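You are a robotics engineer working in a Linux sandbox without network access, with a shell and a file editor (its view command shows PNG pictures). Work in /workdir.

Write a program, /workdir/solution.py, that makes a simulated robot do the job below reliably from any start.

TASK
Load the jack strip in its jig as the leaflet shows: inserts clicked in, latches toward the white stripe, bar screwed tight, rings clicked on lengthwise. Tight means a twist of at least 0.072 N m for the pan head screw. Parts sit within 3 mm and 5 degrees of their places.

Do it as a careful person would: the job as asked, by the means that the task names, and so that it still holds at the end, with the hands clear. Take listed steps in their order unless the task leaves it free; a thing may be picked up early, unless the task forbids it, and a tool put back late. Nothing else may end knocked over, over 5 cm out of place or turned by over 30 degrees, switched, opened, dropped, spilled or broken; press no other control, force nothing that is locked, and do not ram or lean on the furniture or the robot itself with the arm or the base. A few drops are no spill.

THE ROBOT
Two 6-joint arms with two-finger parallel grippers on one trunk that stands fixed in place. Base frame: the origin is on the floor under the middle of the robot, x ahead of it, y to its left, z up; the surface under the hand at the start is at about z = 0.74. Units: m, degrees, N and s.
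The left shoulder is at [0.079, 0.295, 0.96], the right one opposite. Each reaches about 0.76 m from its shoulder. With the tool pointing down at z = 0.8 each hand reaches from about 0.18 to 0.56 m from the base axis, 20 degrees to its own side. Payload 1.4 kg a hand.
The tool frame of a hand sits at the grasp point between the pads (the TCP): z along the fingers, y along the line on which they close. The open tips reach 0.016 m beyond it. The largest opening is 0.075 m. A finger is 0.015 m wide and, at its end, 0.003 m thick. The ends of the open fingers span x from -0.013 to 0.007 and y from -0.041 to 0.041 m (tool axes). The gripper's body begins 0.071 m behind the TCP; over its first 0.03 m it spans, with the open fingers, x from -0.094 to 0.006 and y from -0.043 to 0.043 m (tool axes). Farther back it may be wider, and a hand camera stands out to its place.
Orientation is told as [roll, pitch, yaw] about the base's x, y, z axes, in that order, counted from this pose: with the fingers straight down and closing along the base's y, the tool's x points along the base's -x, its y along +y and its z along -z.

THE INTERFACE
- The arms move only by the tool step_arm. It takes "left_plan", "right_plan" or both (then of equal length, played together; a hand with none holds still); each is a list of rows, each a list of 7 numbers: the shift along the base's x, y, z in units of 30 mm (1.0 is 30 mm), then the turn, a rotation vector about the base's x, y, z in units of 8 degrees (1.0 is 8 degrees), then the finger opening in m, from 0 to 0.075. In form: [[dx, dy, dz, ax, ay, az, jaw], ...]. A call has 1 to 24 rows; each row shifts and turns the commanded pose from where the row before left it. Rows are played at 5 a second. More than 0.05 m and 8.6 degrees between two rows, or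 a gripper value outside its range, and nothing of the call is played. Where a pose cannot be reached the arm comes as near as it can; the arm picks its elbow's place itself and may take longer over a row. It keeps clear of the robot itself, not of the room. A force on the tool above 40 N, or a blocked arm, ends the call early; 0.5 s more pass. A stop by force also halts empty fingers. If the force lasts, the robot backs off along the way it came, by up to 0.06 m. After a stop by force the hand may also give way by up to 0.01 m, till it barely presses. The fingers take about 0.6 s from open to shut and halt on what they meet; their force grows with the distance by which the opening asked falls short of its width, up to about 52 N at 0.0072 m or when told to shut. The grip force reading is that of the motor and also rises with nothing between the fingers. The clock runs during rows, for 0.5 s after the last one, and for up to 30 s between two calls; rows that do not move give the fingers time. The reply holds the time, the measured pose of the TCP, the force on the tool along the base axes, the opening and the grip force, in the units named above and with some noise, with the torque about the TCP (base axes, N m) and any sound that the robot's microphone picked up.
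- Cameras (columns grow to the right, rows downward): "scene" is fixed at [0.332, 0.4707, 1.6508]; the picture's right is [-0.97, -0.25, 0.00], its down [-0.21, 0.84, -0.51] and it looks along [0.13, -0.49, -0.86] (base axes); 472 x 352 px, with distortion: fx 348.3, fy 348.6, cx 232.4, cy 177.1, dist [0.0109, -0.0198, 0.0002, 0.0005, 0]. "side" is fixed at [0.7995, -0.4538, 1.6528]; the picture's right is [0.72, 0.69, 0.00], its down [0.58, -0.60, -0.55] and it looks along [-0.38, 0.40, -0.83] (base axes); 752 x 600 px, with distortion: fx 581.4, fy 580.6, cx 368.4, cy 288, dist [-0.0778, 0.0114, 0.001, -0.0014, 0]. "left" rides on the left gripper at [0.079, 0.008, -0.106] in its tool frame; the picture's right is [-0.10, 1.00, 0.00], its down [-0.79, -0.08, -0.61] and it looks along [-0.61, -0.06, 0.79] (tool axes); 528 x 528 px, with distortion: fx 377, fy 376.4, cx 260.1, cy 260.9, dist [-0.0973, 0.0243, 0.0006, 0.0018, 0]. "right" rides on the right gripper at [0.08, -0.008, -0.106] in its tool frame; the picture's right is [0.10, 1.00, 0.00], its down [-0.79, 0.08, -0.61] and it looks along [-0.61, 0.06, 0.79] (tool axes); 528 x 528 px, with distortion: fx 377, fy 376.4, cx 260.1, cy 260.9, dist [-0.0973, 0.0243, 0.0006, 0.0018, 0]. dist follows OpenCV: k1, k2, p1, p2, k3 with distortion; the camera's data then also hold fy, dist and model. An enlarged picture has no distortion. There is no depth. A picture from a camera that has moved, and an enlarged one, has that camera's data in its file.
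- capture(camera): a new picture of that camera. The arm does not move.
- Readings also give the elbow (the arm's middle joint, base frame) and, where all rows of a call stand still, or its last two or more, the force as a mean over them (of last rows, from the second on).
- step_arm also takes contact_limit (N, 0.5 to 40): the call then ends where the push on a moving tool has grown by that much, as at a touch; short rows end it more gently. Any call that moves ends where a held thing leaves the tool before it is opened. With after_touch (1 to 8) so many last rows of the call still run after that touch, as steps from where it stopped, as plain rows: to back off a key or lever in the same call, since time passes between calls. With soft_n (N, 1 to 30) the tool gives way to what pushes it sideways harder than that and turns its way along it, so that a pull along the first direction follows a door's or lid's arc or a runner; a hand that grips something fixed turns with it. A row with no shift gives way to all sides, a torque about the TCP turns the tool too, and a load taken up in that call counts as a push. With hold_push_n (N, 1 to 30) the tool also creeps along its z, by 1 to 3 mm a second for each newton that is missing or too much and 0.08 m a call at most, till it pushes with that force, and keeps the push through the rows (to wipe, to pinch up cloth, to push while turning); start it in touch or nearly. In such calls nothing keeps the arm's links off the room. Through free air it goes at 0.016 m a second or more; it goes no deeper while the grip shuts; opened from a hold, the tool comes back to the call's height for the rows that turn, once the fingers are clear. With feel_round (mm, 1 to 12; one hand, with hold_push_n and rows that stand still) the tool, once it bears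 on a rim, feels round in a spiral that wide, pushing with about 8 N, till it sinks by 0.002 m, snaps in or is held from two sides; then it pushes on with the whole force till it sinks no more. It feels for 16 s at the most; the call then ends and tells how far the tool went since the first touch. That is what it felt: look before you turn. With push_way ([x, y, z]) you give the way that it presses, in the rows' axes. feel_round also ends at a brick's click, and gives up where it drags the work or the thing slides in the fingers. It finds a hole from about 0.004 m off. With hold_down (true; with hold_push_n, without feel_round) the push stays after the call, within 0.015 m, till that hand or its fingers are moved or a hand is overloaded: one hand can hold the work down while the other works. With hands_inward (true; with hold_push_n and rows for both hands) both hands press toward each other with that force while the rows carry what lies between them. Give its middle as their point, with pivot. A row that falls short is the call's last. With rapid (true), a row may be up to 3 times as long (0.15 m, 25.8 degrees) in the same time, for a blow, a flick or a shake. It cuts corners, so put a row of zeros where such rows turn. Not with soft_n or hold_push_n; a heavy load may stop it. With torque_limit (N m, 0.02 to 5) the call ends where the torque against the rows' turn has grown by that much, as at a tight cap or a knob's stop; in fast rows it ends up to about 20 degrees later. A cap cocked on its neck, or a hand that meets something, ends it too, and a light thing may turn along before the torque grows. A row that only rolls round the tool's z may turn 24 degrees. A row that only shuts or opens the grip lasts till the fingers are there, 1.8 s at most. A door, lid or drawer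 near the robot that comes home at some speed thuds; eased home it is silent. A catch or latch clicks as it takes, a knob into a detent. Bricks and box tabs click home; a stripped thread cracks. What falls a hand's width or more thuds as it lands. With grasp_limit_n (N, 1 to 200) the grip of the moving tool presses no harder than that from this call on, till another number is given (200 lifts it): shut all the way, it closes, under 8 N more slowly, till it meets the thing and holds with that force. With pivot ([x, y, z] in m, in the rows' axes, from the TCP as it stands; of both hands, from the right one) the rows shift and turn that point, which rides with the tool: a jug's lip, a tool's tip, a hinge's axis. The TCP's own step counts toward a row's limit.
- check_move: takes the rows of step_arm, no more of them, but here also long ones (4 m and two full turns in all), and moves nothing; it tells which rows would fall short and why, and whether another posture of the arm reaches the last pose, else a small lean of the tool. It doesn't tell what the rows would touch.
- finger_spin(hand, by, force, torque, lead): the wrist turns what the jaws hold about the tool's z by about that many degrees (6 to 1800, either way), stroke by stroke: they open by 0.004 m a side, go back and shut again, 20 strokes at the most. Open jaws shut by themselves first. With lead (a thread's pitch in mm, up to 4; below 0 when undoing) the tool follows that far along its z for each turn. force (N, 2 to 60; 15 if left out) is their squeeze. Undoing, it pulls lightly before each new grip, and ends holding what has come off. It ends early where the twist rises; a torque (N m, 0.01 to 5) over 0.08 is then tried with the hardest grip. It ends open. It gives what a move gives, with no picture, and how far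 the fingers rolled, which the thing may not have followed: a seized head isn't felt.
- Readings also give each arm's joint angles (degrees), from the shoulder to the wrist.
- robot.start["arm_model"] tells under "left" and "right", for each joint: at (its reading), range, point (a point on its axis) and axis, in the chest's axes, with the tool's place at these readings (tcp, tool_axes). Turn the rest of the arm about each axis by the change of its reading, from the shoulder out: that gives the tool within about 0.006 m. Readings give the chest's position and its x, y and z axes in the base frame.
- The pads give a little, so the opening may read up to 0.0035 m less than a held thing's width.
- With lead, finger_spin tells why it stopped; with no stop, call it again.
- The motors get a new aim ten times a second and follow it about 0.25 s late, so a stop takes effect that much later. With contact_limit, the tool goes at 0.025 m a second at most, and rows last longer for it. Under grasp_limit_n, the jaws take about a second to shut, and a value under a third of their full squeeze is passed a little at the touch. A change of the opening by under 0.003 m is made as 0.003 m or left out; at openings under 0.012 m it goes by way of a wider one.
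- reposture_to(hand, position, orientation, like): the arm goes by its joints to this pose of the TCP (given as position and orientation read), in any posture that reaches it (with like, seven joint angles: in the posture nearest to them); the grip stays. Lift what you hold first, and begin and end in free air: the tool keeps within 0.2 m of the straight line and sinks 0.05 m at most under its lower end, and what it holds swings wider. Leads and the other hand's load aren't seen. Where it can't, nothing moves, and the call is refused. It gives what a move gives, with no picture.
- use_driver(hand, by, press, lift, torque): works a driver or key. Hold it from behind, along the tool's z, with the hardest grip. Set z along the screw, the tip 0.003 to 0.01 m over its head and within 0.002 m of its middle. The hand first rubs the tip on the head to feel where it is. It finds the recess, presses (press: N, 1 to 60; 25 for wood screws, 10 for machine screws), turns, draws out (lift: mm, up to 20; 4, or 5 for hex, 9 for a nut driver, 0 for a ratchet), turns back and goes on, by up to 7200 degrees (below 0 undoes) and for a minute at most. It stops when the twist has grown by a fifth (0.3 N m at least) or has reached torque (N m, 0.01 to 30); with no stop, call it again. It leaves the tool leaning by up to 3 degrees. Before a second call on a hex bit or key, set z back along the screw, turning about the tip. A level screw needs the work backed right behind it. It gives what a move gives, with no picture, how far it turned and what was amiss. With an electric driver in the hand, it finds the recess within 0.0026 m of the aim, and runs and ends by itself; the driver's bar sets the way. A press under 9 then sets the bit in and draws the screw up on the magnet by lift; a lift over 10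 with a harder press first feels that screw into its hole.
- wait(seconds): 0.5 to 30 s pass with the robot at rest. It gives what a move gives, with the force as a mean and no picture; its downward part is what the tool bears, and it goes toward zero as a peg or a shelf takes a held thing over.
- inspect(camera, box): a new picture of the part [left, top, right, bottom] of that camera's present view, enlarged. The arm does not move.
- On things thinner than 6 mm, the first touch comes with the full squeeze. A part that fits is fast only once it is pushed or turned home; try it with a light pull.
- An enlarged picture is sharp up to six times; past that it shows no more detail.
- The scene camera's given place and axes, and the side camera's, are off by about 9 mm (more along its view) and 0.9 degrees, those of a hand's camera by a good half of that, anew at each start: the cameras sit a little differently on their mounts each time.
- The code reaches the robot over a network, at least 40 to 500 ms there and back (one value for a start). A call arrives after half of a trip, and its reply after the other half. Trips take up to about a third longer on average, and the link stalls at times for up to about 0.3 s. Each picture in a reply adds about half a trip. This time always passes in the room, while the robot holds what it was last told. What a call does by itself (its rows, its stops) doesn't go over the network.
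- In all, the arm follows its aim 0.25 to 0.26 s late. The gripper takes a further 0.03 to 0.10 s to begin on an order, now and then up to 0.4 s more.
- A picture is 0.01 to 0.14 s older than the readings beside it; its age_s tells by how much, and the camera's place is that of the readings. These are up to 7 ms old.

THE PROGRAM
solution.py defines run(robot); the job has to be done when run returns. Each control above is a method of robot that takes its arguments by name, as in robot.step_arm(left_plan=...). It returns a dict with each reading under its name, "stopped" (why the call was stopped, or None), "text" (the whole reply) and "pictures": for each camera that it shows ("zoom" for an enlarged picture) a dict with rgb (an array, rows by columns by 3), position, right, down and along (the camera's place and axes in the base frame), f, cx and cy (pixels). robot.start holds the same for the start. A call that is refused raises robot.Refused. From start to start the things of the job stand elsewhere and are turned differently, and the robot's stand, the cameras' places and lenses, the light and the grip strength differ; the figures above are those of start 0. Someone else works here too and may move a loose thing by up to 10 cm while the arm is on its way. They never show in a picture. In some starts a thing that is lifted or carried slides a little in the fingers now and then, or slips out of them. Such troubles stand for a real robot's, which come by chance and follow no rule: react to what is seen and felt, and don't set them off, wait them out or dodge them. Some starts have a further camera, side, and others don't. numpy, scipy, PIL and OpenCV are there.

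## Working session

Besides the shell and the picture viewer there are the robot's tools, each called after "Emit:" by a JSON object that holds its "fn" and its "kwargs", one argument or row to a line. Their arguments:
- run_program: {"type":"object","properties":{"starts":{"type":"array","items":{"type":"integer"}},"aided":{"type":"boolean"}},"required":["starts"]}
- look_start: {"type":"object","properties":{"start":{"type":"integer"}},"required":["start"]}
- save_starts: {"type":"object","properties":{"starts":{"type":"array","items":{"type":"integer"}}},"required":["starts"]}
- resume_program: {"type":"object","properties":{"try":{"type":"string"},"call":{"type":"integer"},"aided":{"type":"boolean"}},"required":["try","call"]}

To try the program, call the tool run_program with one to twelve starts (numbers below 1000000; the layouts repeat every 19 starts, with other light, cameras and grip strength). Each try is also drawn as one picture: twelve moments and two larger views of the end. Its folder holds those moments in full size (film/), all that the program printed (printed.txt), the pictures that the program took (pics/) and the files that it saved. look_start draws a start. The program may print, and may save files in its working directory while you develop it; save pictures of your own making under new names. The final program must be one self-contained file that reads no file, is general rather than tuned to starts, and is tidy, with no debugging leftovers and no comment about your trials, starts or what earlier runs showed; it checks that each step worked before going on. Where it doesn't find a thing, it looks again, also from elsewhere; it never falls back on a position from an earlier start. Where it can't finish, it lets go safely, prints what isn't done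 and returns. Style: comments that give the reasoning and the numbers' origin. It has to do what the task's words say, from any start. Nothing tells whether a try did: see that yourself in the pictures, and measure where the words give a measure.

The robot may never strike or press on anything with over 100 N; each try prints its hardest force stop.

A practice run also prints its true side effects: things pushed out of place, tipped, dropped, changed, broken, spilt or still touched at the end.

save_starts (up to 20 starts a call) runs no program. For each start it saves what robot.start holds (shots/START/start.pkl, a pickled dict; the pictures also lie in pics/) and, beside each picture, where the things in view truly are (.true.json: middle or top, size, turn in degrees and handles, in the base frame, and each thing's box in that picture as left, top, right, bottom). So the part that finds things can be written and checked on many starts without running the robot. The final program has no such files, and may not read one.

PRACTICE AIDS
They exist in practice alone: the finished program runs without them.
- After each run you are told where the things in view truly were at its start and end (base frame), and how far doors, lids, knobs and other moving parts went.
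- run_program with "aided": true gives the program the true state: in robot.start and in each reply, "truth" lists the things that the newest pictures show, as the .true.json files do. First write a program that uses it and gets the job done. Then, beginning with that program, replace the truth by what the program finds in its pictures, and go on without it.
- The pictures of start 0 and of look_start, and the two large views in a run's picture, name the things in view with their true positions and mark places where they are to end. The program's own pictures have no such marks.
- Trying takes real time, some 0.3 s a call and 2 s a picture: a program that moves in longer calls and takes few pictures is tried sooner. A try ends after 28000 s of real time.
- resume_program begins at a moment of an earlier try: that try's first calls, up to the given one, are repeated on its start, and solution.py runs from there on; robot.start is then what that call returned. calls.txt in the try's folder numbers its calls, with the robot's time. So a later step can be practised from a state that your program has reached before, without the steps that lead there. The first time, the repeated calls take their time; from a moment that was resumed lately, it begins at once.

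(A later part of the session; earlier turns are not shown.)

```bash
cd /workdir && cat src/90_job*
```

```text
# ---------------------------------------------------------------------------
# The job
# ---------------------------------------------------------------------------

RIM = (POCKET_FLOOR + 4) * MM           # the top of the pockets that take the bar's ends
HEAD = 9 * MM                           # the width of a screw's head
AJAR = HEAD + 2 * SNUG                  # the opening between two grips on it
SEATED = (POCKET_FLOOR + BAR_TAB) * MM  # the underside of a screw's head once it bears on the bar


class Step:
    """One part to be put in: its kind, its frame when it is home, and how deep it goes into its hole."""

    def __init__(self, name, kind, seat, depth):
        self.name, self.kind, self.seat, self.depth = name, kind, seat, depth * MM


def leaflet():
    steps = [Step(f"the {colour} insert in port {port + 1}", colour, shift(0, PORTS[port] * MM, -NOSE * MM), NOSE)
             for colour in INSERT_ORDER for port in range(10) if LOADING[port] == colour]
    steps.append(Step("the bar", "bar", shift(z=POCKET_FLOOR * MM), 4))
    ends = (("left", 1), ("right", -1))
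    steps += [Step(f"the {end} screw", "screw", shift(0, s * POST * MM, THREAD * MM), SEATED / MM - THREAD)
              for end, s in ends]
    peg = (POCKET_FLOOR + BAR_HEIGHT - RING_PEG) * MM
    return steps + [Step(f"the {end} ring", "ring", shift(0, s * RING_HOLE * MM, peg) @ spin(Z, 90), RING_PEG)
                    for end, s in ends]


class Job(Hands):
    def install(self, step):
        """Does a step, and tries again where it goes wrong."""
        put_in = {"bar": self.lay_bar, "screw": self.start_screw}.get(step.kind, self.click_in)
        misses = 0
        for attempt in range(10):
            log('STEP', step.name, attempt)  #DEV
            try:
                if attempt:
                    self.recover(step)
                misses = misses + 1 if self.held else 0
                thing = self.held or self.choose(step)
                if not thing:
                    break
                post = shift(*step.seat[:2, 3])
                if not (step.kind == "screw" and thing.base is self.strip and self.started(thing, post)):
                    target = self.fetch(thing, step.seat, regrip=misses % 4 == 3)
                    put_in(self.busy, thing, target, step.depth)
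                if step.kind == "screw":
                    self.tighten(thing, post)
                thing.done = True
                return
            except self.mishaps as trouble:
                print(f"{step.name}: {trouble}")
                log('TROUBLE', trouble)  #DEV
        raise Trouble(f"gave up on {step.name}")

    def recover(self, step):
        """Gets the hand clear and sees to the strip. If the hand is empty, something may have moved or fallen."""
        if self.busy:
            with contextlib.suppress(*self.mishaps):
                self.busy.grip(None, rest=2)
                self.check_grip(self.busy)
            if self.held:
                self.back_off(self.busy, self.busy.tool)
            else:
                self.let_go(self.busy, SNUG)
        if not self.reseat_strip() and self.held:
            return self.see_knocked(self.busy)
        lost, self.lost = self.lost, None
        if not lost or lost.base not in (None, self.strip) or not self.find(step, self.circle(lost.middle)):
            self.survey()

    def choose(self, step):
        """Places are filled from the left, so the leftmost part of a kind has the shortest way."""
        for _ in range(5):
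            loose = [thing for thing in self.things if thing.kind == step.kind and not thing.done]
            if loose:
                return max(loose, key=lambda thing: (thing.base is self.strip, thing.frame[1, 3]))
            if not self.find(step, self.sweep()):
                self.survey()
        print(f"no {step.kind} part is to be seen where a hand can take it")

    def find(self, step, stations):
        """Looks for a part that has strayed, passing over what no hand can grip, such as the holders' bolts."""
        for thing in self.search(step.kind, stations):
            if np.isfinite(self.route(thing, step.seat).taking(thing.frame)[0]):
                return True
            log('passed over')  #DEV
            self.things.remove(thing)
        return False

    def free_spot(self, ground):
        """The roomiest spot between the robot and the jig, where both hands reach."""
        spots = [(x, y, TABLE_IN_BASE) for x in (0.34, 0.3, 0.38) for y in (0, 0.04, -0.04, 0.08, -0.08)]
        return shift(*ground.roomiest(carry(self.arms[0].stand, spots))[0, :2])

    def stops(self, thing, ground):
        """Frames in which a thing can be set down on its way."""
        if thing.kind in ("ring", "screw") and lean(thing.frame) < 45:   # upright, they would only fall over
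            return []
        rests = resting(thing.kind)[:None if lean(thing.frame) > 45 else 1]   # a hand turns it 90 degrees at a time
        yaws = (0,) if thing.kind == "bar" else range(0, 360, 30)
        spot = self.free_spot(ground)
        return [spot @ spin(Z, yaw) @ rest for yaw in yaws for rest in rests]

    def route(self, thing, seat):
        for arm in self.arms:   # what was right at the last posture would only mislead the plan
            arm.anchor()
        ground = self.ground(thing)
        return Route(self.arms, ground, thing.kind, seat, self.stops(thing, ground))

    def put_aside(self):
        """Frees the hand of what it holds."""
        if self.held:
            rests = [rest @ alike for rest in resting(self.held.kind) for alike in GRIPS[self.held.kind].alike]
            tools = [rest @ inverse(self.hold) for rest in rests]
            tool = min(tools, key=lambda tool: tool[2, 2])
            if lean(tool) < 135:   # the hand can't lay it flat, so it is stood on its end
                tool = facing(0, 0)
            frame = self.free_spot(self.ground()) @ spin(Z, -yaw_of(tool)) @ pose(tool[:3, :3]) @ self.hold
            self.set_down(self.busy, shift(z=TABLE - carry(frame, self.held.shape.points)[:, 2].min()) @ frame)

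    def stand_down(self):
        """Puts down what is in the hand, and takes both hands clear."""
        with contextlib.suppress(*self.mishaps):
            self.put_aside()
        for arm in self.arms * 2:   # twice, in case a move is cut short
            try:
                self.park(arm)
            except self.mishaps:    # the fingers may be caught on something
                with contextlib.suppress(*self.mishaps):
                    self.let_go(self.busy or arm, ROOMY)

    def fetch(self, thing, seat, regrip):
        """Gets a thing into a hand in a grip that can seat it. Returns the frame that it is to have there."""
        route = self.route(thing, seat)
        for _ in range(5):
            if not self.held:
                self.pick(thing, route)
            cost, target, seated = route.leaving(self.busy, self.hold, self.width, regrip)
            if np.isinf(cost):
                self.put_aside()
                self.lose(thing, "it has to be taken in another grip")
            if seated:
                return target
            self.set_down(self.busy, target)
            if regrip:   # it may not have gone in because it was the wrong way round
                thing.sure, regrip = 0.0, False
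        raise Trouble("no grip will seat it")

    def release(self, arm, thing, target, spare):
        self.let_go(arm, spare)
        thing.frame, thing.base = target, self.strip

    def confirm(self, arm, thing):
        """Measures a thing that was let go on the strip, if need be from other sides too."""
        if not any(self.spot(viewer, thing) for viewer in itertools.chain([arm], self.circle(thing.middle))):
            self.lose(thing, "it is not where it was let go")

    # --- inserts and rings

    def click_in(self, arm, thing, target, depth):
        def entered(miss):   # past the chamfer by more than pictures err
            return miss[2] < depth - 2.7 * MM

        self.offer(arm, target, depth)
        if not self.lower(arm, target, depth, entered):
            arm.rise(7 * MM, pace=2)
            arm.feel_in(28)
            if not arm.clicked and not entered(self.miss(arm, target)):
                raise Trouble("it missed its hole")
        self.push(arm, 6)
        self.release(arm, thing, target, SNUG)   # no trial pull: the strip would only come out of its jig
        if not arm.clicked:
            self.press_home(arm, thing)
        if not arm.clicked:
            self.confirm(arm, thing)
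            log('RELEASED', thing.kind, gap(thing.frame, target) * U)  #DEV
            if gap(thing.frame, target)[2] > 0.4 * MM:   # short of its catch, a part stands about 1 mm high
                raise Trouble("it did not click")

    @staticmethod
    def push(arm, steps, steady=False):
        """Pushes down till something clicks. Each step adds about 5 N; a catch takes up to 25 N.
        The arm bends aside under this load; steady steers against that."""
        relaxed, start = arm.aim, arm.tool
        for _ in range(steps):
            step = shift(*steady * gap(start, arm.tool)[:2], -5 * MM)
            if arm.clicked or not arm.move(step @ arm.aim, pace=2, rest=1):
                break
        # A hand that eased off all the way would lift the strip by the part that has just latched.
        arm.move(shift(z=min(gap(arm.tool, relaxed)[2] - MM, 0)) @ relaxed, pace=8)

    def press_home(self, arm, thing):
        """Presses on a thing's top with shut fingers: it may have jammed in their grip, or they met its neighbour."""
        log('PRESS')  #DEV
        top, rotation = carry(thing.frame, thing.shape.points[:, 2].max() * Z), arm.tool[:3, :3]
        # The more the hand leans, the nearer to the pads' lower edge they touch; from 15 degrees on, at that edge.
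        touch = pose(rotation, top) @ shift(np.clip(27 * rotation[2, 0], -7, 7) * MM, 0, -PAD * MM)
        arm.correct(shift(z=10 * MM) @ touch, pace=5)
        arm.grip(0, rest=3)
        self.tie(arm, thing)
        arm.settle(shift(z=6 * MM) @ touch, 1.2)
        arm.rise(-6 * MM, pace=2)
        self.push(arm, 7, steady=True)   # a catch does not take a part that leans by 5 degrees
        self.back_off(arm, touch)

    # --- the bar

    def lay_bar(self, arm, bar, target, depth):
        def down(miss):   # an end that lies on its pocket's rim or chamfer is 2.5 to 4 mm high
            return miss[2] + abs(miss[3]) * POST * MM < 1.5 * MM

        self.offer(arm, target, depth)
        if not self.lower(arm, target, depth, down):
            raise Trouble("it missed its pockets")
        arm.rise(-3 * MM, pace=2)
        self.release(arm, bar, target, ROOMY)
        fit = self.side_view(bar)
        if fit.score > FAINT:
            bar.frame = fit.frame
        else:
            self.vantage(arm, bar.middle, 0.26, 0)
            self.confirm(arm, bar)
        log('RELEASED', 'bar', gap(bar.frame, target) * U)  #DEV
        if not down(gap(bar.frame, target)):
            raise Trouble("an end is not down in its pocket")
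        bar.frame = target

    # --- the screws

    def start_screw(self, arm, screw, target, depth):
        def entered(miss):
            return miss[2] < depth - 2.7 * MM and np.linalg.norm(miss[:2]) < 2 * MM

        self.offer(arm, target, depth)
        sag = gap(arm.aim, arm.tool)
        if self.lower(arm, target, depth, entered):
            arm.rise(-2 * MM, pace=2)
        else:   # the fingers may have met the pocket's rim first; a tip inside the countersink then drops in
            tip = gap(arm.tool @ self.hold, target)
            if tip[2] > depth or np.linalg.norm(tip[:2]) > 1.5 * MM:
                raise Trouble("it missed its hole")
            arm.move(stepped(shift(z=-2 * MM) @ arm.tool, sag), pace=2)   # an arm under load jumps as it lets go
        self.release(arm, screw, target, ROOMY)

    def stands(self, arm, screw, post):
        """Tells whether a screw is seen to stand in its hole; its head is then within 1.3 mm of the post's middle."""
        upright = screw.frame = shift(z=min(screw.frame[2, 3], THREAD * MM)) @ post
        if self.spot(arm, screw) and np.linalg.norm(carry(inverse(post) @ screw.frame, HEAD_MIDDLE)[:2]) < 2.5 * MM:
            return True
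        screw.frame = upright
        return False

    def started(self, screw, post):
        """Tells whether a screw that was let go is in its hole. If not, it finds how it has toppled on the bar."""
        if screw.frame[2, 3] < (THREAD - 2) * MM:   # it is two turns into its thread
            return True
        pictures = []
        for arm in self.circle(screw.middle):
            if self.stands(arm, screw, post):
                return True
            pictures.append(self.close_up(arm, screw, 0.015))
        guesses = [shift(z=SEATED + 4 * MM) @ post @ spin(Z, yaw) @ spin(Y, degrees) @ shift(*-screw.shape.middle)
                   for yaw in range(0, 360, 15) for degrees in range(25, 101, 15)]
        score, screw.frame = common_fit(pictures, screw.shape, guesses, (8, 8, 2), self.others(screw))
        noted('toppled', pictures[0], 'screw', screw.frame, score, self.others(screw))  #DEV
        if score < GOOD:
            self.lose(screw, "it fell out of its hole")
        return False

    def stroke_yaws(self, post):
        """The arm and the yaws, clockwise, of the longest stroke that an upright hand can make over a post.
        The camera faces the strip's middle, so that the fingers' sloping backs stay clear of the bar."""
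        yaws, strokes = np.sort(np.arange(25, 160, 5) * np.sign(post[1, 3]))[::-1], []
        for arm in self.arms:
            fine = [arm.reaches([over(post, yaw, RIM + rise) for rise in (0, 10 * MM)], 2) for yaw in yaws]
            strokes.append((arm, yaws[fine]))
        arm, yaws = max(strokes, key=lambda stroke: len(stroke[1]))
        if len(yaws) < 4:
            raise Trouble("no hand can turn it")
        return arm, yaws

    @staticmethod
    def swing(arm, post, yaw, tips, dip=0, **options):
        """Turns the upright hand about a post. On its way it aims lower by dip."""
        yaws = np.degrees(eased(*np.radians([[yaw_of(arm.tool)], [yaw]]), 5))[:, 0]
        way = [over(post, between, tips - dip) for between in yaws] + [over(post, yaw, tips)]
        return arm.play(arm.postures(way)[0], pace=20, **options)

    def stroke(self, arm, post, yaws, tips, jaw, twist):
        """Turns the open hand back, pinches the head with the pads' ends at a height, turns it clockwise till
        it resists with a twist, and opens again. Returns "turned", "resisted", "empty" or "failed"."""
        if not self.swing(arm, post, yaws[0], tips + 2.5 * MM, jaw=AJAR):
            return "failed"
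        start = over(post, yaws[0], tips)
        arm.settle(start, (2, 1.5, 0.6), 5)
        miss = gap(arm.tool, start)[:3]
        log('stroke', gap(arm.tool, start) * U, tips * 1e3)  #DEV
        if np.linalg.norm(miss) > 3.5 * MM:
            return "failed"
        smooth = arm.grip(jaw, rest=3)
        if arm.opening > HEAD - PAD_GIVE:   # it bears down a little, since a hand that wobbles up lifts the strip
            smooth &= self.swing(arm, post, yaws[-1], tips + min(miss[2], 0), 2 * MM, torque_limit=twist)
        log('turned', gap(arm.tool, over(post, yaws[-1], tips)) * U)  #DEV
        gripped, resisted = arm.opening > HEAD - PAD_GIVE, "torque" in (arm.reply["stopped"] or "")
        smooth &= arm.grip(AJAR, rest=2)
        return "empty" if not gripped else "resisted" if resisted else "turned" if smooth else "failed"

    def measure_head(self, arm, screw, post, yaw):
        """Lifts the hand clear and measures how high the screw stands. Returns the sight of its cross."""
        clear = over(post, yaw, RIM + 14 * MM)
        way = gap(clear, arm.tool)
        if self.busy is arm and np.linalg.norm(way[:2]) < 20 * MM and lean(arm.tool) > 174:
            arm.correct(shift(z=way[2]) @ arm.tool, pace=5)
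            self.swing(arm, post, yaw, RIM + 14 * MM, jaw=AJAR)
        else:
            self.travel(arm, clear, jaw=AJAR)
        arm.reset_aim()
        if not self.stands(arm, screw, post):
            if not self.started(screw, post):
                raise Trouble("it toppled")
            self.travel(arm, clear, jaw=AJAR)
            self.tie(arm, screw)
        cross = see_cross(self.close_up(arm, screw, 0.01), screw.frame)
        screw.frame = shift(z=np.clip(screw.frame[2, 3], SEATED - SCREW_SHANK * MM, THREAD * MM)) @ post
        log('NECK', screw.frame[2, 3] * 1e3 + SCREW_SHANK)  #DEV
        return cross

    def tighten(self, screw, post):
        """The leaflet shows no tool, and the fingers can twist a head with about 0.16 N m before they slip."""
        arm, yaws = self.stroke_yaws(post)
        turned, result = 0, None
        crosses = []   # how the head looked after each of the latest strokes, as long as they all met resistance
        for _ in range(45):
            cross = self.measure_head(arm, screw, post, crosswise(yaws))
            neck = screw.frame[2, 3] + SCREW_SHANK * MM
            if result == "resisted":
                crosses.append(cross)
            if len(crosses) == 3:
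                # Friction can stop a stroke too, but then the head has gone along by 20 degrees or more.
                log('CROSS', *map(turn_between, crosses, crosses[1:]))  #DEV
                seated = neck < SEATED + 1.8 * MM and max(map(turn_between, crosses, crosses[1:])) < 12
                if not self.reseat_strip() and seated:
                    return
                result, crosses = None, crosses[1:]
                continue
            tips = max(neck - MM, RIM + 0.6 * MM)
            arm.correct(over(post, crosswise(yaws), tips + 3 * MM), pace=4)
            for _ in range(5):
                # The grip is gentle till the thread has caught. Tight is 0.072 N m; the third twist adds a margin.
                result = self.stroke(arm, post, yaws, tips, HEAD - 5 * MM if turned < 360 and not crosses else 0,
                                     0.09 if len(crosses) < 2 else 0.12)
                log('RESULT', result)  #DEV
                if result != "turned":
                    break
                turned, crosses = turned + yaws[0] - yaws[-1], []
            if result in ("empty", "failed"):
                self.back_off(arm, arm.tool)
                self.reseat_strip()
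            if turned > 4000:   # 4.8 mm of thread at a pitch of 0.8 mm take 2160 degrees
                break
        raise Trouble("it does not get tight")

    # --- the strip

    def see_strip(self):
        """The strip's frame in its jig: down in the nest, or on the nest's rim with one end, one side or both."""
        arm, home, up = self.busy or self.arms[0], np.eye(4), shift(z=NEST / 2 * MM)
        perches = [home, up @ up] + [up @ pose(turn(s * NEST / lever * axis))
                                     for axis, lever in ((X, 240), (Y, 44)) for s in (-1, 1)]
        mounted = [thing for thing in self.things if thing.base is self.strip]
        loaded, others = Shape(SHAPES["plate"].pieces + pieces_of(mounted, home)), self.others(self.strip, *mounted)
        self.travel(arm, side_on(arm, home[:3, 3]))
        picture = self.tie(arm, self.strip, -0.06)
        jig = best_fit(picture, SHAPES["jig"], [home], picture.span(home[:3, 3], 8 * MM), spread(4, 0.3),
                       others + [(loaded, home)]).frame
        fit = max((Fit(picture, loaded, jig @ perch, spread((2, 2, 0.3), (0.1, 1, 1)), others + [(SHAPES["jig"], jig)],
                       (16, 8, 4)) for perch in perches), key=lambda fit: fit.score)
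        noted('perch', picture, 'plate', fit.frame, fit.score, mounted + others, inside=str(gap(inverse(jig) @ fit.frame, home) * U))  #DEV
        return inverse(jig) @ fit.frame if fit.score > 0.3 else home

    def reseat_strip(self):
        """A hand that catches on the loose strip may lift it out of its nest. Tells whether it had to be put back."""
        for attempt in range(5):
            strip = self.see_strip()
            strays = [(post, gap(strip @ post, post)) for post in (shift(y=POST * MM), shift(y=-POST * MM))]
            raised = [(post, stray) for post, stray in strays if stray[2] > NEST / 3 * MM]
            if not raised:
                return attempt > 0
            self.put_aside()
            for post, stray in raised:
                log('RESEAT', post[1, 3], stray * U)  #DEV
                self.shove_in(post, abs(stray[1]))
        raise Trouble("the strip will not go back into its jig")

    def shove_in(self, post, overhang):
        """Shoves a raised end of the strip inward and then to both sides: it drops in as it passes the nest.
        A grip would not do, as it would lever the other end out."""
        def visit(tips, *places):
            for across, outward in places:
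                frame = shift(across * MM, outward * MM * np.sign(post[1, 3])) @ over(post, crosswise(yaws), tips)
                arm.settle(frame, (1, 1, 0.7), 3)

        arm, yaws = self.stroke_yaws(post)
        far = 32 + overhang / MM   # the fingers' fronts meet the post when the tool is 18 mm from its middle
        self.travel(arm, shift(y=far * MM * np.sign(post[1, 3])) @ over(post, crosswise(yaws), RIM + 15 * MM), jaw=0)
        visit(RIM - 6 * MM, (0, far), (0, 12), (0, 31))
        # The sides are shoved from just over the nest's rim, so as to miss the strip once it is down.
        arm.rise(-RIM - MM, pace=4)
        tips = arm.tool[2, 3] + (2.5 - PAD) * MM
        log('rim at', arm.tool[2, 3] * 1e3 - PAD)  #DEV
        astride = (52 + 16 * abs(arm.tool[1, 1])) / abs(arm.tool[0, 1]) * MM   # 4 mm off each side, also at a slant
        arm.rise(9 * MM, pace=4)
        for jaw, places in ((astride + 12 * MM, [(0, 4)]), (astride, [(8, 4), (-8, 4), (0, 4)])):
            arm.grip(jaw, rest=3)
            visit(tips, *places)
        self.back_off(arm, arm.tool)


def see_cross(picture, screw):
    """How the brightness changes, degree by degree, round the far wall of a head's recess: a cone with four slots."""
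    top = carry(screw, (SCREW_SHANK + SCREW_HEAD) * MM * Z)
    sight = top - picture.eye
    radii, angles = np.meshgrid(np.linspace(2, 2.6, 4), np.arctan2(sight[1], sight[0]) + np.radians(np.arange(-90, 91)))
    wall = top + np.dstack([radii * np.cos(angles), radii * np.sin(angles), 0.9 * (radii - RECESS)]) * MM
    return np.diff(cv2.GaussianBlur(picture.sample(picture.pixels(wall))[..., 0], (0, 0), 2).mean(1))


def turn_between(before, after):
    """The degrees between two sights of a cross, which looks the same every quarter turn."""
    likeness = np.correlate(before, after, "full")
    degrees = np.bincount((np.arange(len(likeness)) - len(before) + 1) % 90, likeness).argmax()
    return min(degrees, 90 - degrees)


def crosswise(yaws):
    """The yaw at which the jaws close most nearly across the strip."""
    return yaws[abs(abs(yaws) - 90).argmin()]


def over(post, yaw, tips):
    """The frame of an upright hand whose pads end at a height over a post."""
    return shift(z=tips + PAD * MM) @ post @ facing(yaw, 0)
```

```bash
cd /workdir && cat src/85_hands.py
```

```text
# ---------------------------------------------------------------------------
# Handling: picking up, lining up, setting down
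# ---------------------------------------------------------------------------

PAD_GIVE = 4.2 * MM  # the opening reads up to 3.5 mm less than a held thing's width
IN_HOLE = spread((0.4, 0.4, 1), (8, 8, 1))   # how loose a screw stands in a hole


def along_axes(frame, deviations):
    """The covariance for standard deviations along and about a frame's axes."""
    axes = np.kron(np.eye(2), frame[:3, :3])
    return axes @ np.diag(deviations ** 2) @ axes.T


def pieces_of(things, origin):
    """The pieces of several things, as seen from one frame."""
    return [Piece(carry(inverse(origin) @ frame, piece.points) / MM, PAINTS[piece.paint])
            for shape, frame in things for piece in shape.pieces]


def settled(picture, thing, guess, loose, others):
    """The best of several fits that start along the line on which a picture tells the least."""
    way = guess[:3, 1] if thing.kind == "bar" else unit(guess[:3, 3] - picture.eye)
    return max((Fit(picture, thing.shape, shift(*step * MM * way) @ guess, loose, others, (12, 6, 3))
                for step in (-4, -2, 0, 2, 4)), key=lambda fit: fit.score)


def leaning(picture, thing, guess, degrees, loose, others):
    """The best fit of a thing that may lean any way by some degrees and be 4 mm off."""
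    steps = np.radians(np.linspace(-degrees, degrees, 5))
    guesses = [guess @ pose(turn([about_x, about_y, 0])) for about_x in steps for about_y in steps]
    return best_fit(picture, thing.shape, guesses, picture.span(guess[:3, 3], 4 * MM), loose, others, tries=5)


def between_pads(picture, thing, tool, hold, others):
    """The likeliest fit of a thing that was last known to be held so."""
    guess, round_ = tool @ hold, thing.kind == "screw"
    loose = along_axes(tool, spread((2, 0.7, 2), 6 if round_ else (2, 4, 2)))
    if thing.kind == "bar":   # the flat pads tell the roll of so thin a thing better than pictures do
        loose = along_axes(guess, spread((0.7, 2, 2), (4, 0.05, 2)))
    slid = slide(picture, thing.shape, guess, picture.span(guess[:3, 3], 8 * MM), others)[0]
    fits = [settled(picture, thing, start, loose, others) for start in (guess, slid)]
    if max(fit.score for fit in fits) < 0.55 and thing.kind != "bar":
        fits.append(leaning(picture, thing, guess, 14, loose, others))
    # Flat faces seldom swivel, and a false swivel of 14 degrees can gain 0.1 by hiding faint edges.
    per_radian = 0.1 if round_ else 0.5
    return max(fits, key=lambda fit: fit.score - per_radian * np.linalg.norm(gap(fit.frame, guess)[3:]))


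class Hands(Bench):
    # --- close looks

    def close_up(self, arm, thing, extra):
        if self.held:
            self.check_grip(self.busy)
            self.held.frame = self.busy.tool @ self.hold
        picture = arm.look(thing.middle, thing.shape.size + extra)
        if arm is self.watcher:
            picture.blinds.append((make_hand(self.busy.opening), self.busy.tool))
        return picture

    def tie(self, arm, thing, extra=0.06):
        """Ties the arm to the strip by a picture of what is round a thing. Returns that picture."""
        picture, shape = self.close_up(arm, thing, extra), self.strip.shape
        # The strip's play in its jig looks like a roll of a degree or more, so the calibration's roll is kept.
        others, loose = self.others(self.strip), spread(3, (0.3, 0.02, 0.3))
        fit = Fit(picture, shape, np.eye(4), loose, others, (24, 10, 4))
        if fit.score < CLEAR:
            wider = best_fit(picture, shape, [np.eye(4)], picture.span(thing.middle, 8 * MM), loose, others)
            fit = max(fit, wider, key=lambda fit: fit.score)
        # The long edges match anywhere along the strip, so the short ones get their chance further on.
        fit = max([fit] + [Fit(picture, shape, np.eye(4), loose, others, start=fit.frame @ shift(y=along * MM))
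                           for along in (-7, -3, 3, 7)],
                  key=lambda fit: fit.score - 3 * abs(fit.frame[1, 3]))
        noted('tie', picture, 'strip', fit.frame, fit.score, others, moved=str(gap(fit.frame @ thing.frame, thing.frame)[:3] * 1e3))  #DEV
        if fit.score > FAINT:
            arm.anchor(fit.frame)
            picture.camera = inverse(fit.frame) @ picture.camera
            picture.blinds = [(shape, inverse(fit.frame) @ frame) for shape, frame in picture.blinds]
            numbered(arm, DEV['pics'][picture.number]['data'], picture)  #DEV
        return picture

    def spot_holder(self, arm, holder):
        """Measures a holder and what stands in it as one: together they tell their distance much better."""
        group = [thing for thing in self.things if holder in (thing, thing.base)]
        whole = copy.copy(holder)
        whole.shape = Shape(pieces_of(group, holder.frame))
        picture, others = self.close_up(arm, holder, 0.01), self.others(*group)
        guesses = [shift(*step * MM * unit(holder.middle - picture.eye)) @ holder.frame for step in range(-12, 13, 6)]
        fit = best_fit(picture, whole.shape, guesses, picture.span(holder.middle, 12 * MM), at_rest(6, 3), others)
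        fit = settled(picture, whole, fit.frame, at_rest(4, 3), others)
        noted('holder', picture, holder.kind, fit.frame, fit.score, others, moved=str(gap(fit.frame, holder.frame) * U))  #DEV
        if convincing(fit, holder):
            change = fit.frame @ inverse(holder.frame)
            for thing in group:
                thing.frame = change @ thing.frame

    def spot(self, arm, thing):
        """Measures anew a thing that should be near where it is known to be. Tells whether it is."""
        others = self.others(thing)
        if thing.base not in (None, self.strip):
            self.spot_holder(arm, thing.base)
        picture = self.tie(arm, thing) if thing.base is self.strip else None
        if picture is None or thing.kind == "screw":
            picture = self.close_up(arm, thing, 0.01 if thing.base else min(2 * thing.shape.size, 0.06))
        if thing.kind == "bar":
            fit = settled(picture, thing, thing.frame, spread((3, 3, 1), (1, 1, 1)), others)
        elif thing.kind == "screw" and thing.base:
            fit = leaning(picture, thing, thing.frame, 12, IN_HOLE, others)
        elif thing.base:
            fit = Fit(picture, thing.shape, thing.frame, spread(0.7, 2), others, (16, 8, 4))
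        else:
            loose = at_rest(4, 10, thing.askew)
            fit = best_fit(picture, thing.shape, [thing.frame], picture.span(thing.middle, 15 * MM), loose, others)
            fit = settled(picture, thing, fit.frame, loose, others)
        noted('spot', picture, thing.kind, fit.frame, fit.score, self.others(thing), moved=str(gap(fit.frame, thing.frame) * U))  #DEV
        if convincing(fit, thing):
            thing.frame = fit.frame
            self.check_latch(picture, thing)
        return convincing(fit, thing)

    def spot_bar(self, arm, bar):
        """Only a view of both ends tells where the bar's middle is."""
        self.vantage(arm, bar.middle, 0.26, (heading(bar.frame) + 90) % 180 - 90)
        picture = self.close_up(arm, bar, 0.06)
        guesses = [bar.frame @ shift(y=along * MM) for along in (-20, -10, 0, 10, 20)]
        fit = best_fit(picture, bar.shape, guesses, 20, at_rest(4, 3), self.others(bar), tries=5)
        noted('bar', picture, 'bar', fit.frame, fit.score, self.others(bar), moved=str(gap(fit.frame, bar.frame) * U))  #DEV
        if convincing(fit, bar):
            bar.frame = fit.frame

    def see_held(self, arm, picture=None):
        """Measures how the thing sits in the fingers, where it may slide or swivel. Tells whether it was seen."""
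        thing, others = self.held, self.others(self.held)
        if picture is None or thing.kind == "screw":
            picture = self.close_up(arm, thing, 0.02)
        tool = picture.camera @ inverse(arm.mount)
        fit = between_pads(picture, thing, tool, self.hold, others)
        noted('held', picture, thing.kind, fit.frame, fit.score, others, moved=str(gap(inverse(tool) @ fit.frame, self.hold) * U), at=str((inverse(tool) @ fit.frame)[:3, 3] * 1e3))  #DEV
        # The grip shows that it is there, so a faint fit will do if it lies where it was expected.
        if convincing(fit, thing) or np.linalg.norm(gap(fit.frame, tool @ self.hold)[:3]) < 10 * MM * fit.score:
            hold = inverse(tool) @ fit.frame
            if thing.kind == "screw":   # a turn about its own axis means nothing
                hold = hold @ spin(Z, np.degrees(gap(self.hold, hold)[3:] @ hold[:3, 2]))
            self.hold = hold
        return convincing(fit, thing)

    def see_knocked(self, arm):
        """Like see_held, for a thing that a knock may have swung far round between the pads."""
        if self.see_held(arm) or self.held.kind == "bar":
            return
        thing, picture, pads = self.held, self.close_up(arm, self.held, 0.04), shift(z=10 * MM)
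        guesses = [arm.tool @ pads @ spin(Y, angle) @ inverse(pads) @ self.hold for angle in range(-90, 91, 10)]
        fit = best_fit(picture, thing.shape, guesses, picture.span(thing.middle, 8 * MM),
                       along_axes(arm.tool, spread((3, 0.7, 3), (2, 8, 2))), self.others(thing), tries=6)
        noted('knocked', picture, thing.kind, fit.frame, fit.score, self.others(thing), moved=str(gap(inverse(arm.tool) @ fit.frame, self.hold) * U))  #DEV
        if fit.score > GOOD:
            self.hold = inverse(arm.tool) @ fit.frame

    def side_view(self, thing):
        """A hand's own camera looks along the bar and the rings, and so tells their place along the strip
        only to 3 mm. This is their fit in a picture by the other hand, which sees them from the side."""
        picture = self.tie(self.watch(thing.middle), thing, max(0.2 - thing.shape.size, 0.02))
        loose = along_axes(spin(Z, yaw_of(self.busy.tool)), spread((3, 0.15, 2), (0.05, 2, 0.2)))
        fit = max((Fit(picture, thing.shape, thing.frame, loose, self.others(thing), (12, 6, 3),
                       shift(y=along * MM) @ thing.frame) for along in (-6, -3, 0, 3, 6)), key=lambda fit: fit.score)
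        noted('side', picture, thing.kind, fit.frame, fit.score, self.others(thing), moved=str(gap(fit.frame, thing.frame) * U))  #DEV
        return fit

    # --- picking up

    def read_latch(self, arm, insert):
        """The latch shows best from the insert's sides."""
        for side in (0, 180):
            self.vantage(arm, insert.middle, 0.17, (heading(insert.frame) + side + 270) % 360 - 180)
            self.spot(arm, insert)

    def hover(self, thing, route):
        """Brings the best hand over a thing and measures it from there. Returns the arm, the grip and its width."""
        for attempt in range(4):   # a close look may change the best grip
            cost, arm, tool, width = route.taking(thing.frame)
            log('take', thing.kind, cost, arm.side, width * 1e3, Rotation.from_matrix(tool[:3, :3] @ FINGERS_DOWN).as_euler('xyz', degrees=True).round())  #DEV
            if np.isinf(cost):
                raise Trouble("no hand can get a grip on it")
            grip = inverse(thing.frame) @ tool
            if thing.kind == "bar":
                self.spot_bar(arm, thing)
                tool = thing.frame @ grip
            self.travel(arm, shift(z=HOVER) @ tool, jaw=width + 2 * ROOMY)
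            toppled = thing.kind == "screw" and thing.base is self.strip   # just measured, from better sides
            if not self.spot(arm, thing) and not toppled:
                self.lose(thing, "it is no longer where it was seen")
            if thing.kind in INSERT_TOPS and thing.sure < 1.5 and not attempt:   # a clear look gives 3 to 5
                self.read_latch(arm, thing)
            elif np.linalg.norm(gap(thing.frame @ grip, tool)[3:]) < 0.3 and arm.reaches([thing.frame @ grip], 0):
                return arm, grip, width
        raise Trouble("it can't be made out well enough")

    def pick(self, thing, route):
        """Takes a thing and lifts it."""
        arm, grip, width = self.hover(thing, route)
        tool = thing.frame @ grip
        arm.move(shift(z=10 * MM) @ tool, pace=10)
        arm.correct(tool, pace=5)
        arm.settle(tool, (1.5, 0.8, 1.0) if thing.base else (2.0, 2.0, 1.5))
        if thing.kind == "screw" and thing.base:
            tool = self.centre_on_head(arm, thing, tool)
        log('at grip', gap(arm.tool, tool) * U)  #DEV
        if np.linalg.norm(gap(arm.tool, tool)[:3]) > 5 * MM:
            raise Trouble("something is in the fingers' way")
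        self.pinch(arm, width)
        log('gripped', gap(arm.tool, tool) * U)  #DEV
        if not width - PAD_GIVE < arm.opening < width + 2 * MM:
            raise Trouble("the grip missed it")
        thing.base = None
        self.held, self.width = thing, width
        self.hold = self.squeezed(inverse(arm.tool) @ thing.frame, inverse(grip))
        arm.move(shift(z=HOVER) @ tool, pace=6)
        self.see_held(arm)

    def centre_on_head(self, arm, screw, tool):
        """Jaws that shut 1 mm off its middle tip a screw by 7 degrees, and the joints' play is more than that."""
        for _ in range(3):
            picture = self.close_up(arm, screw, 0.01)
            fit = leaning(picture, screw, screw.frame, 12, IN_HOLE, self.others(screw))
            noted('head', picture, 'screw', fit.frame, fit.score, self.others(screw), at=str(carry(inverse(arm.tool) @ fit.frame, HEAD_MIDDLE) * 1e3), goal=str(carry(inverse(tool) @ fit.frame, HEAD_MIDDLE) * 1e3))  #DEV
            if convincing(fit, screw):
                tool = tool @ shift(y=carry(inverse(tool) @ fit.frame, HEAD_MIDDLE)[1])
            if abs(carry(inverse(tool), arm.tool[:3, 3])[1]) < 0.4 * MM:
                break
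            arm.settle(tool, (1.5, 0.4, 1.0))
        return tool

    def check_grip(self, arm):
        if self.held and arm.opening < self.width - PAD_GIVE:
            self.held.frame = arm.tool @ self.hold
            self.lose(self.held, "it slipped out of the fingers")

    def lose(self, thing, why):
        self.things.remove(thing)
        self.held, self.lost = None, thing
        raise Trouble(why)

    @staticmethod
    def pinch(arm, width):
        """Shuts the jaws on a width; on a small round thing more gently, by aiming only 5 mm inside it."""
        arm.grip(width - 5 * MM if width < 10 * MM else 0, rest=3)

    @staticmethod
    def squeezed(hold, planned):
        """The pads centre a thing and turn it flat between them; the rest of its offset stays."""
        return stepped(planned, gap(hold, planned) * (1, 0, 1, 0, 1, 0))

    # --- putting down

    def miss(self, arm, goal, in_view=False):
        """How far the held thing is from a frame over the strip. Where it is in view, its hold is measured anew."""
        picture = self.tie(arm, self.held)
        if in_view:
            self.see_held(arm, picture)
        if self.held.kind in ("bar", "ring"):
            self.held.frame = arm.tool @ self.hold
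            fit = self.side_view(self.held)
            if fit.score > FAINT:
                arm.anchor(shift(*gap(self.held.frame, fit.frame)[:3]))
                self.hold = inverse(arm.tool) @ fit.frame
        log('miss', gap(arm.tool @ self.hold, goal) * U)  #DEV
        return gap(arm.tool @ self.hold, goal)

    def line_up(self, arm, goal, within, in_view):
        """Brings the held thing to a frame over the strip."""
        for _ in range(6):
            if (abs(self.miss(arm, goal, in_view)) < within).all():
                break
            arm.correct(goal @ inverse(self.hold), pace=8)

    def offer(self, arm, target, depth):
        """Holds the thing just over a place on the strip that it enters depth deep."""
        points = np.vstack([hand_cloud(arm, arm.opening), carry(self.hold, self.held.shape.cloud(3 * MM))])
        # The first look is from where even an error of 7 mm would touch nothing.
        high = max(6 * MM - self.ground().room([target @ inverse(self.hold)], points, [7])[0, 0], depth + 10 * MM)
        degrees = {"screw": 2.5, "bar": (0.6, 1.5, 0.4)}.get(self.held.kind, 0.8)
        arm.clicked = False
        self.travel(arm, shift(z=high) @ target @ inverse(self.hold))
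        self.line_up(arm, shift(z=high) @ target, spread((1.2, 1.2, 3), degrees), True)
        arm.rise(depth + 4 * MM - high, pace=5)
        self.line_up(arm, shift(z=depth + 4 * MM) @ target, spread((0.8, 0.8, 2), degrees),
                     self.held.kind not in INSERT_TOPS)   # this low, a post or a neighbour hides an insert

    def land(self, arm, target, depth):
        """Lowers the held thing onto its hole; aiming 5 mm below the rim presses with about 7 N. Returns the miss."""
        for _ in range(3):
            arm.rise(depth - 5 * MM - gap(arm.tool @ self.hold, target)[2], pace=2)
            miss = self.miss(arm, target)
            log('over', miss * U)  #DEV
            if miss[2] < depth + 0.8 * MM or arm.clicked:
                return miss
            if miss[2] > depth + 5 * MM:
                break
            # It can't rest above the rim. So the pictures erred where they tell the least: along the line of sight.
            frame = arm.tool @ self.hold
            sight = frame[:3, 3] - carry(arm.tool, arm.mount[:3, 3])
            self.hold = inverse(arm.tool) @ shift(*sight * (depth - miss[2]) / sight[2]) @ frame
            arm.rise(miss[2] - depth + 9 * MM, pace=3)
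            self.line_up(arm, shift(z=depth + 4 * MM) @ target, spread((0.8, 0.8, 2), 2.5), False)
        raise Trouble("it landed on something")

    def lower(self, arm, target, depth, entered):
        """Lowers the held thing, and works it toward its hole till the miss passes a test. Tells whether it did."""
        miss, nudges = self.land(arm, target, depth), 0
        for _ in range(7):
            if arm.clicked or entered(miss) or nudges == 3:
                break
            way = -miss * (1, 1, 0, 0, 0, 1)
            # Beyond its hole's chamfer, friction holds a thing better than the soft arm can drag it: it has to hop.
            if not nudges and abs(miss[:2]).max() > 0.9 * MM and miss[2] > depth - 0.7 * MM:
                log('HOP')  #DEV
                aim, up = stepped(arm.aim, damped(way)), shift(z=gap(arm.tool, arm.aim)[2] + 7 * MM)
                arm.play(arm.postures([up @ arm.aim, up @ aim, aim])[0], pace=2.5)
            else:
                arm.move(shift(z=-1.5 * MM) @ stepped(arm.aim, way), pace=1)
                nudges += 1
            miss = self.miss(arm, target)
            log('over', miss * U)  #DEV
        return arm.clicked or entered(miss)

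    def set_down(self, arm, target):
        tool = target @ inverse(self.hold)
        self.travel(arm, shift(z=15 * MM) @ tool)
        arm.correct(shift(z=5 * MM) @ tool, pace=10)
        arm.correct(shift(z=-4 * MM) @ tool, pace=3)   # the soft arm presses with about 1.4 N for each millimetre
        self.let_go(arm, ROOMY)

    def let_go(self, arm, spare):
        """Opens the jaws and lifts them clear."""
        if self.held:
            self.held.frame = arm.tool @ self.hold
        self.held = None
        tool = arm.tool
        arm.grip(arm.opening + MM + 2 * spare, rest=2)
        self.back_off(arm, tool)

    @staticmethod
    def back_off(arm, tool):
        arm.correct(shift(z=4 * MM) @ tool, pace=4)
        arm.correct(shift(z=HOVER) @ tool, pace=8)
        arm.reset_aim()
```

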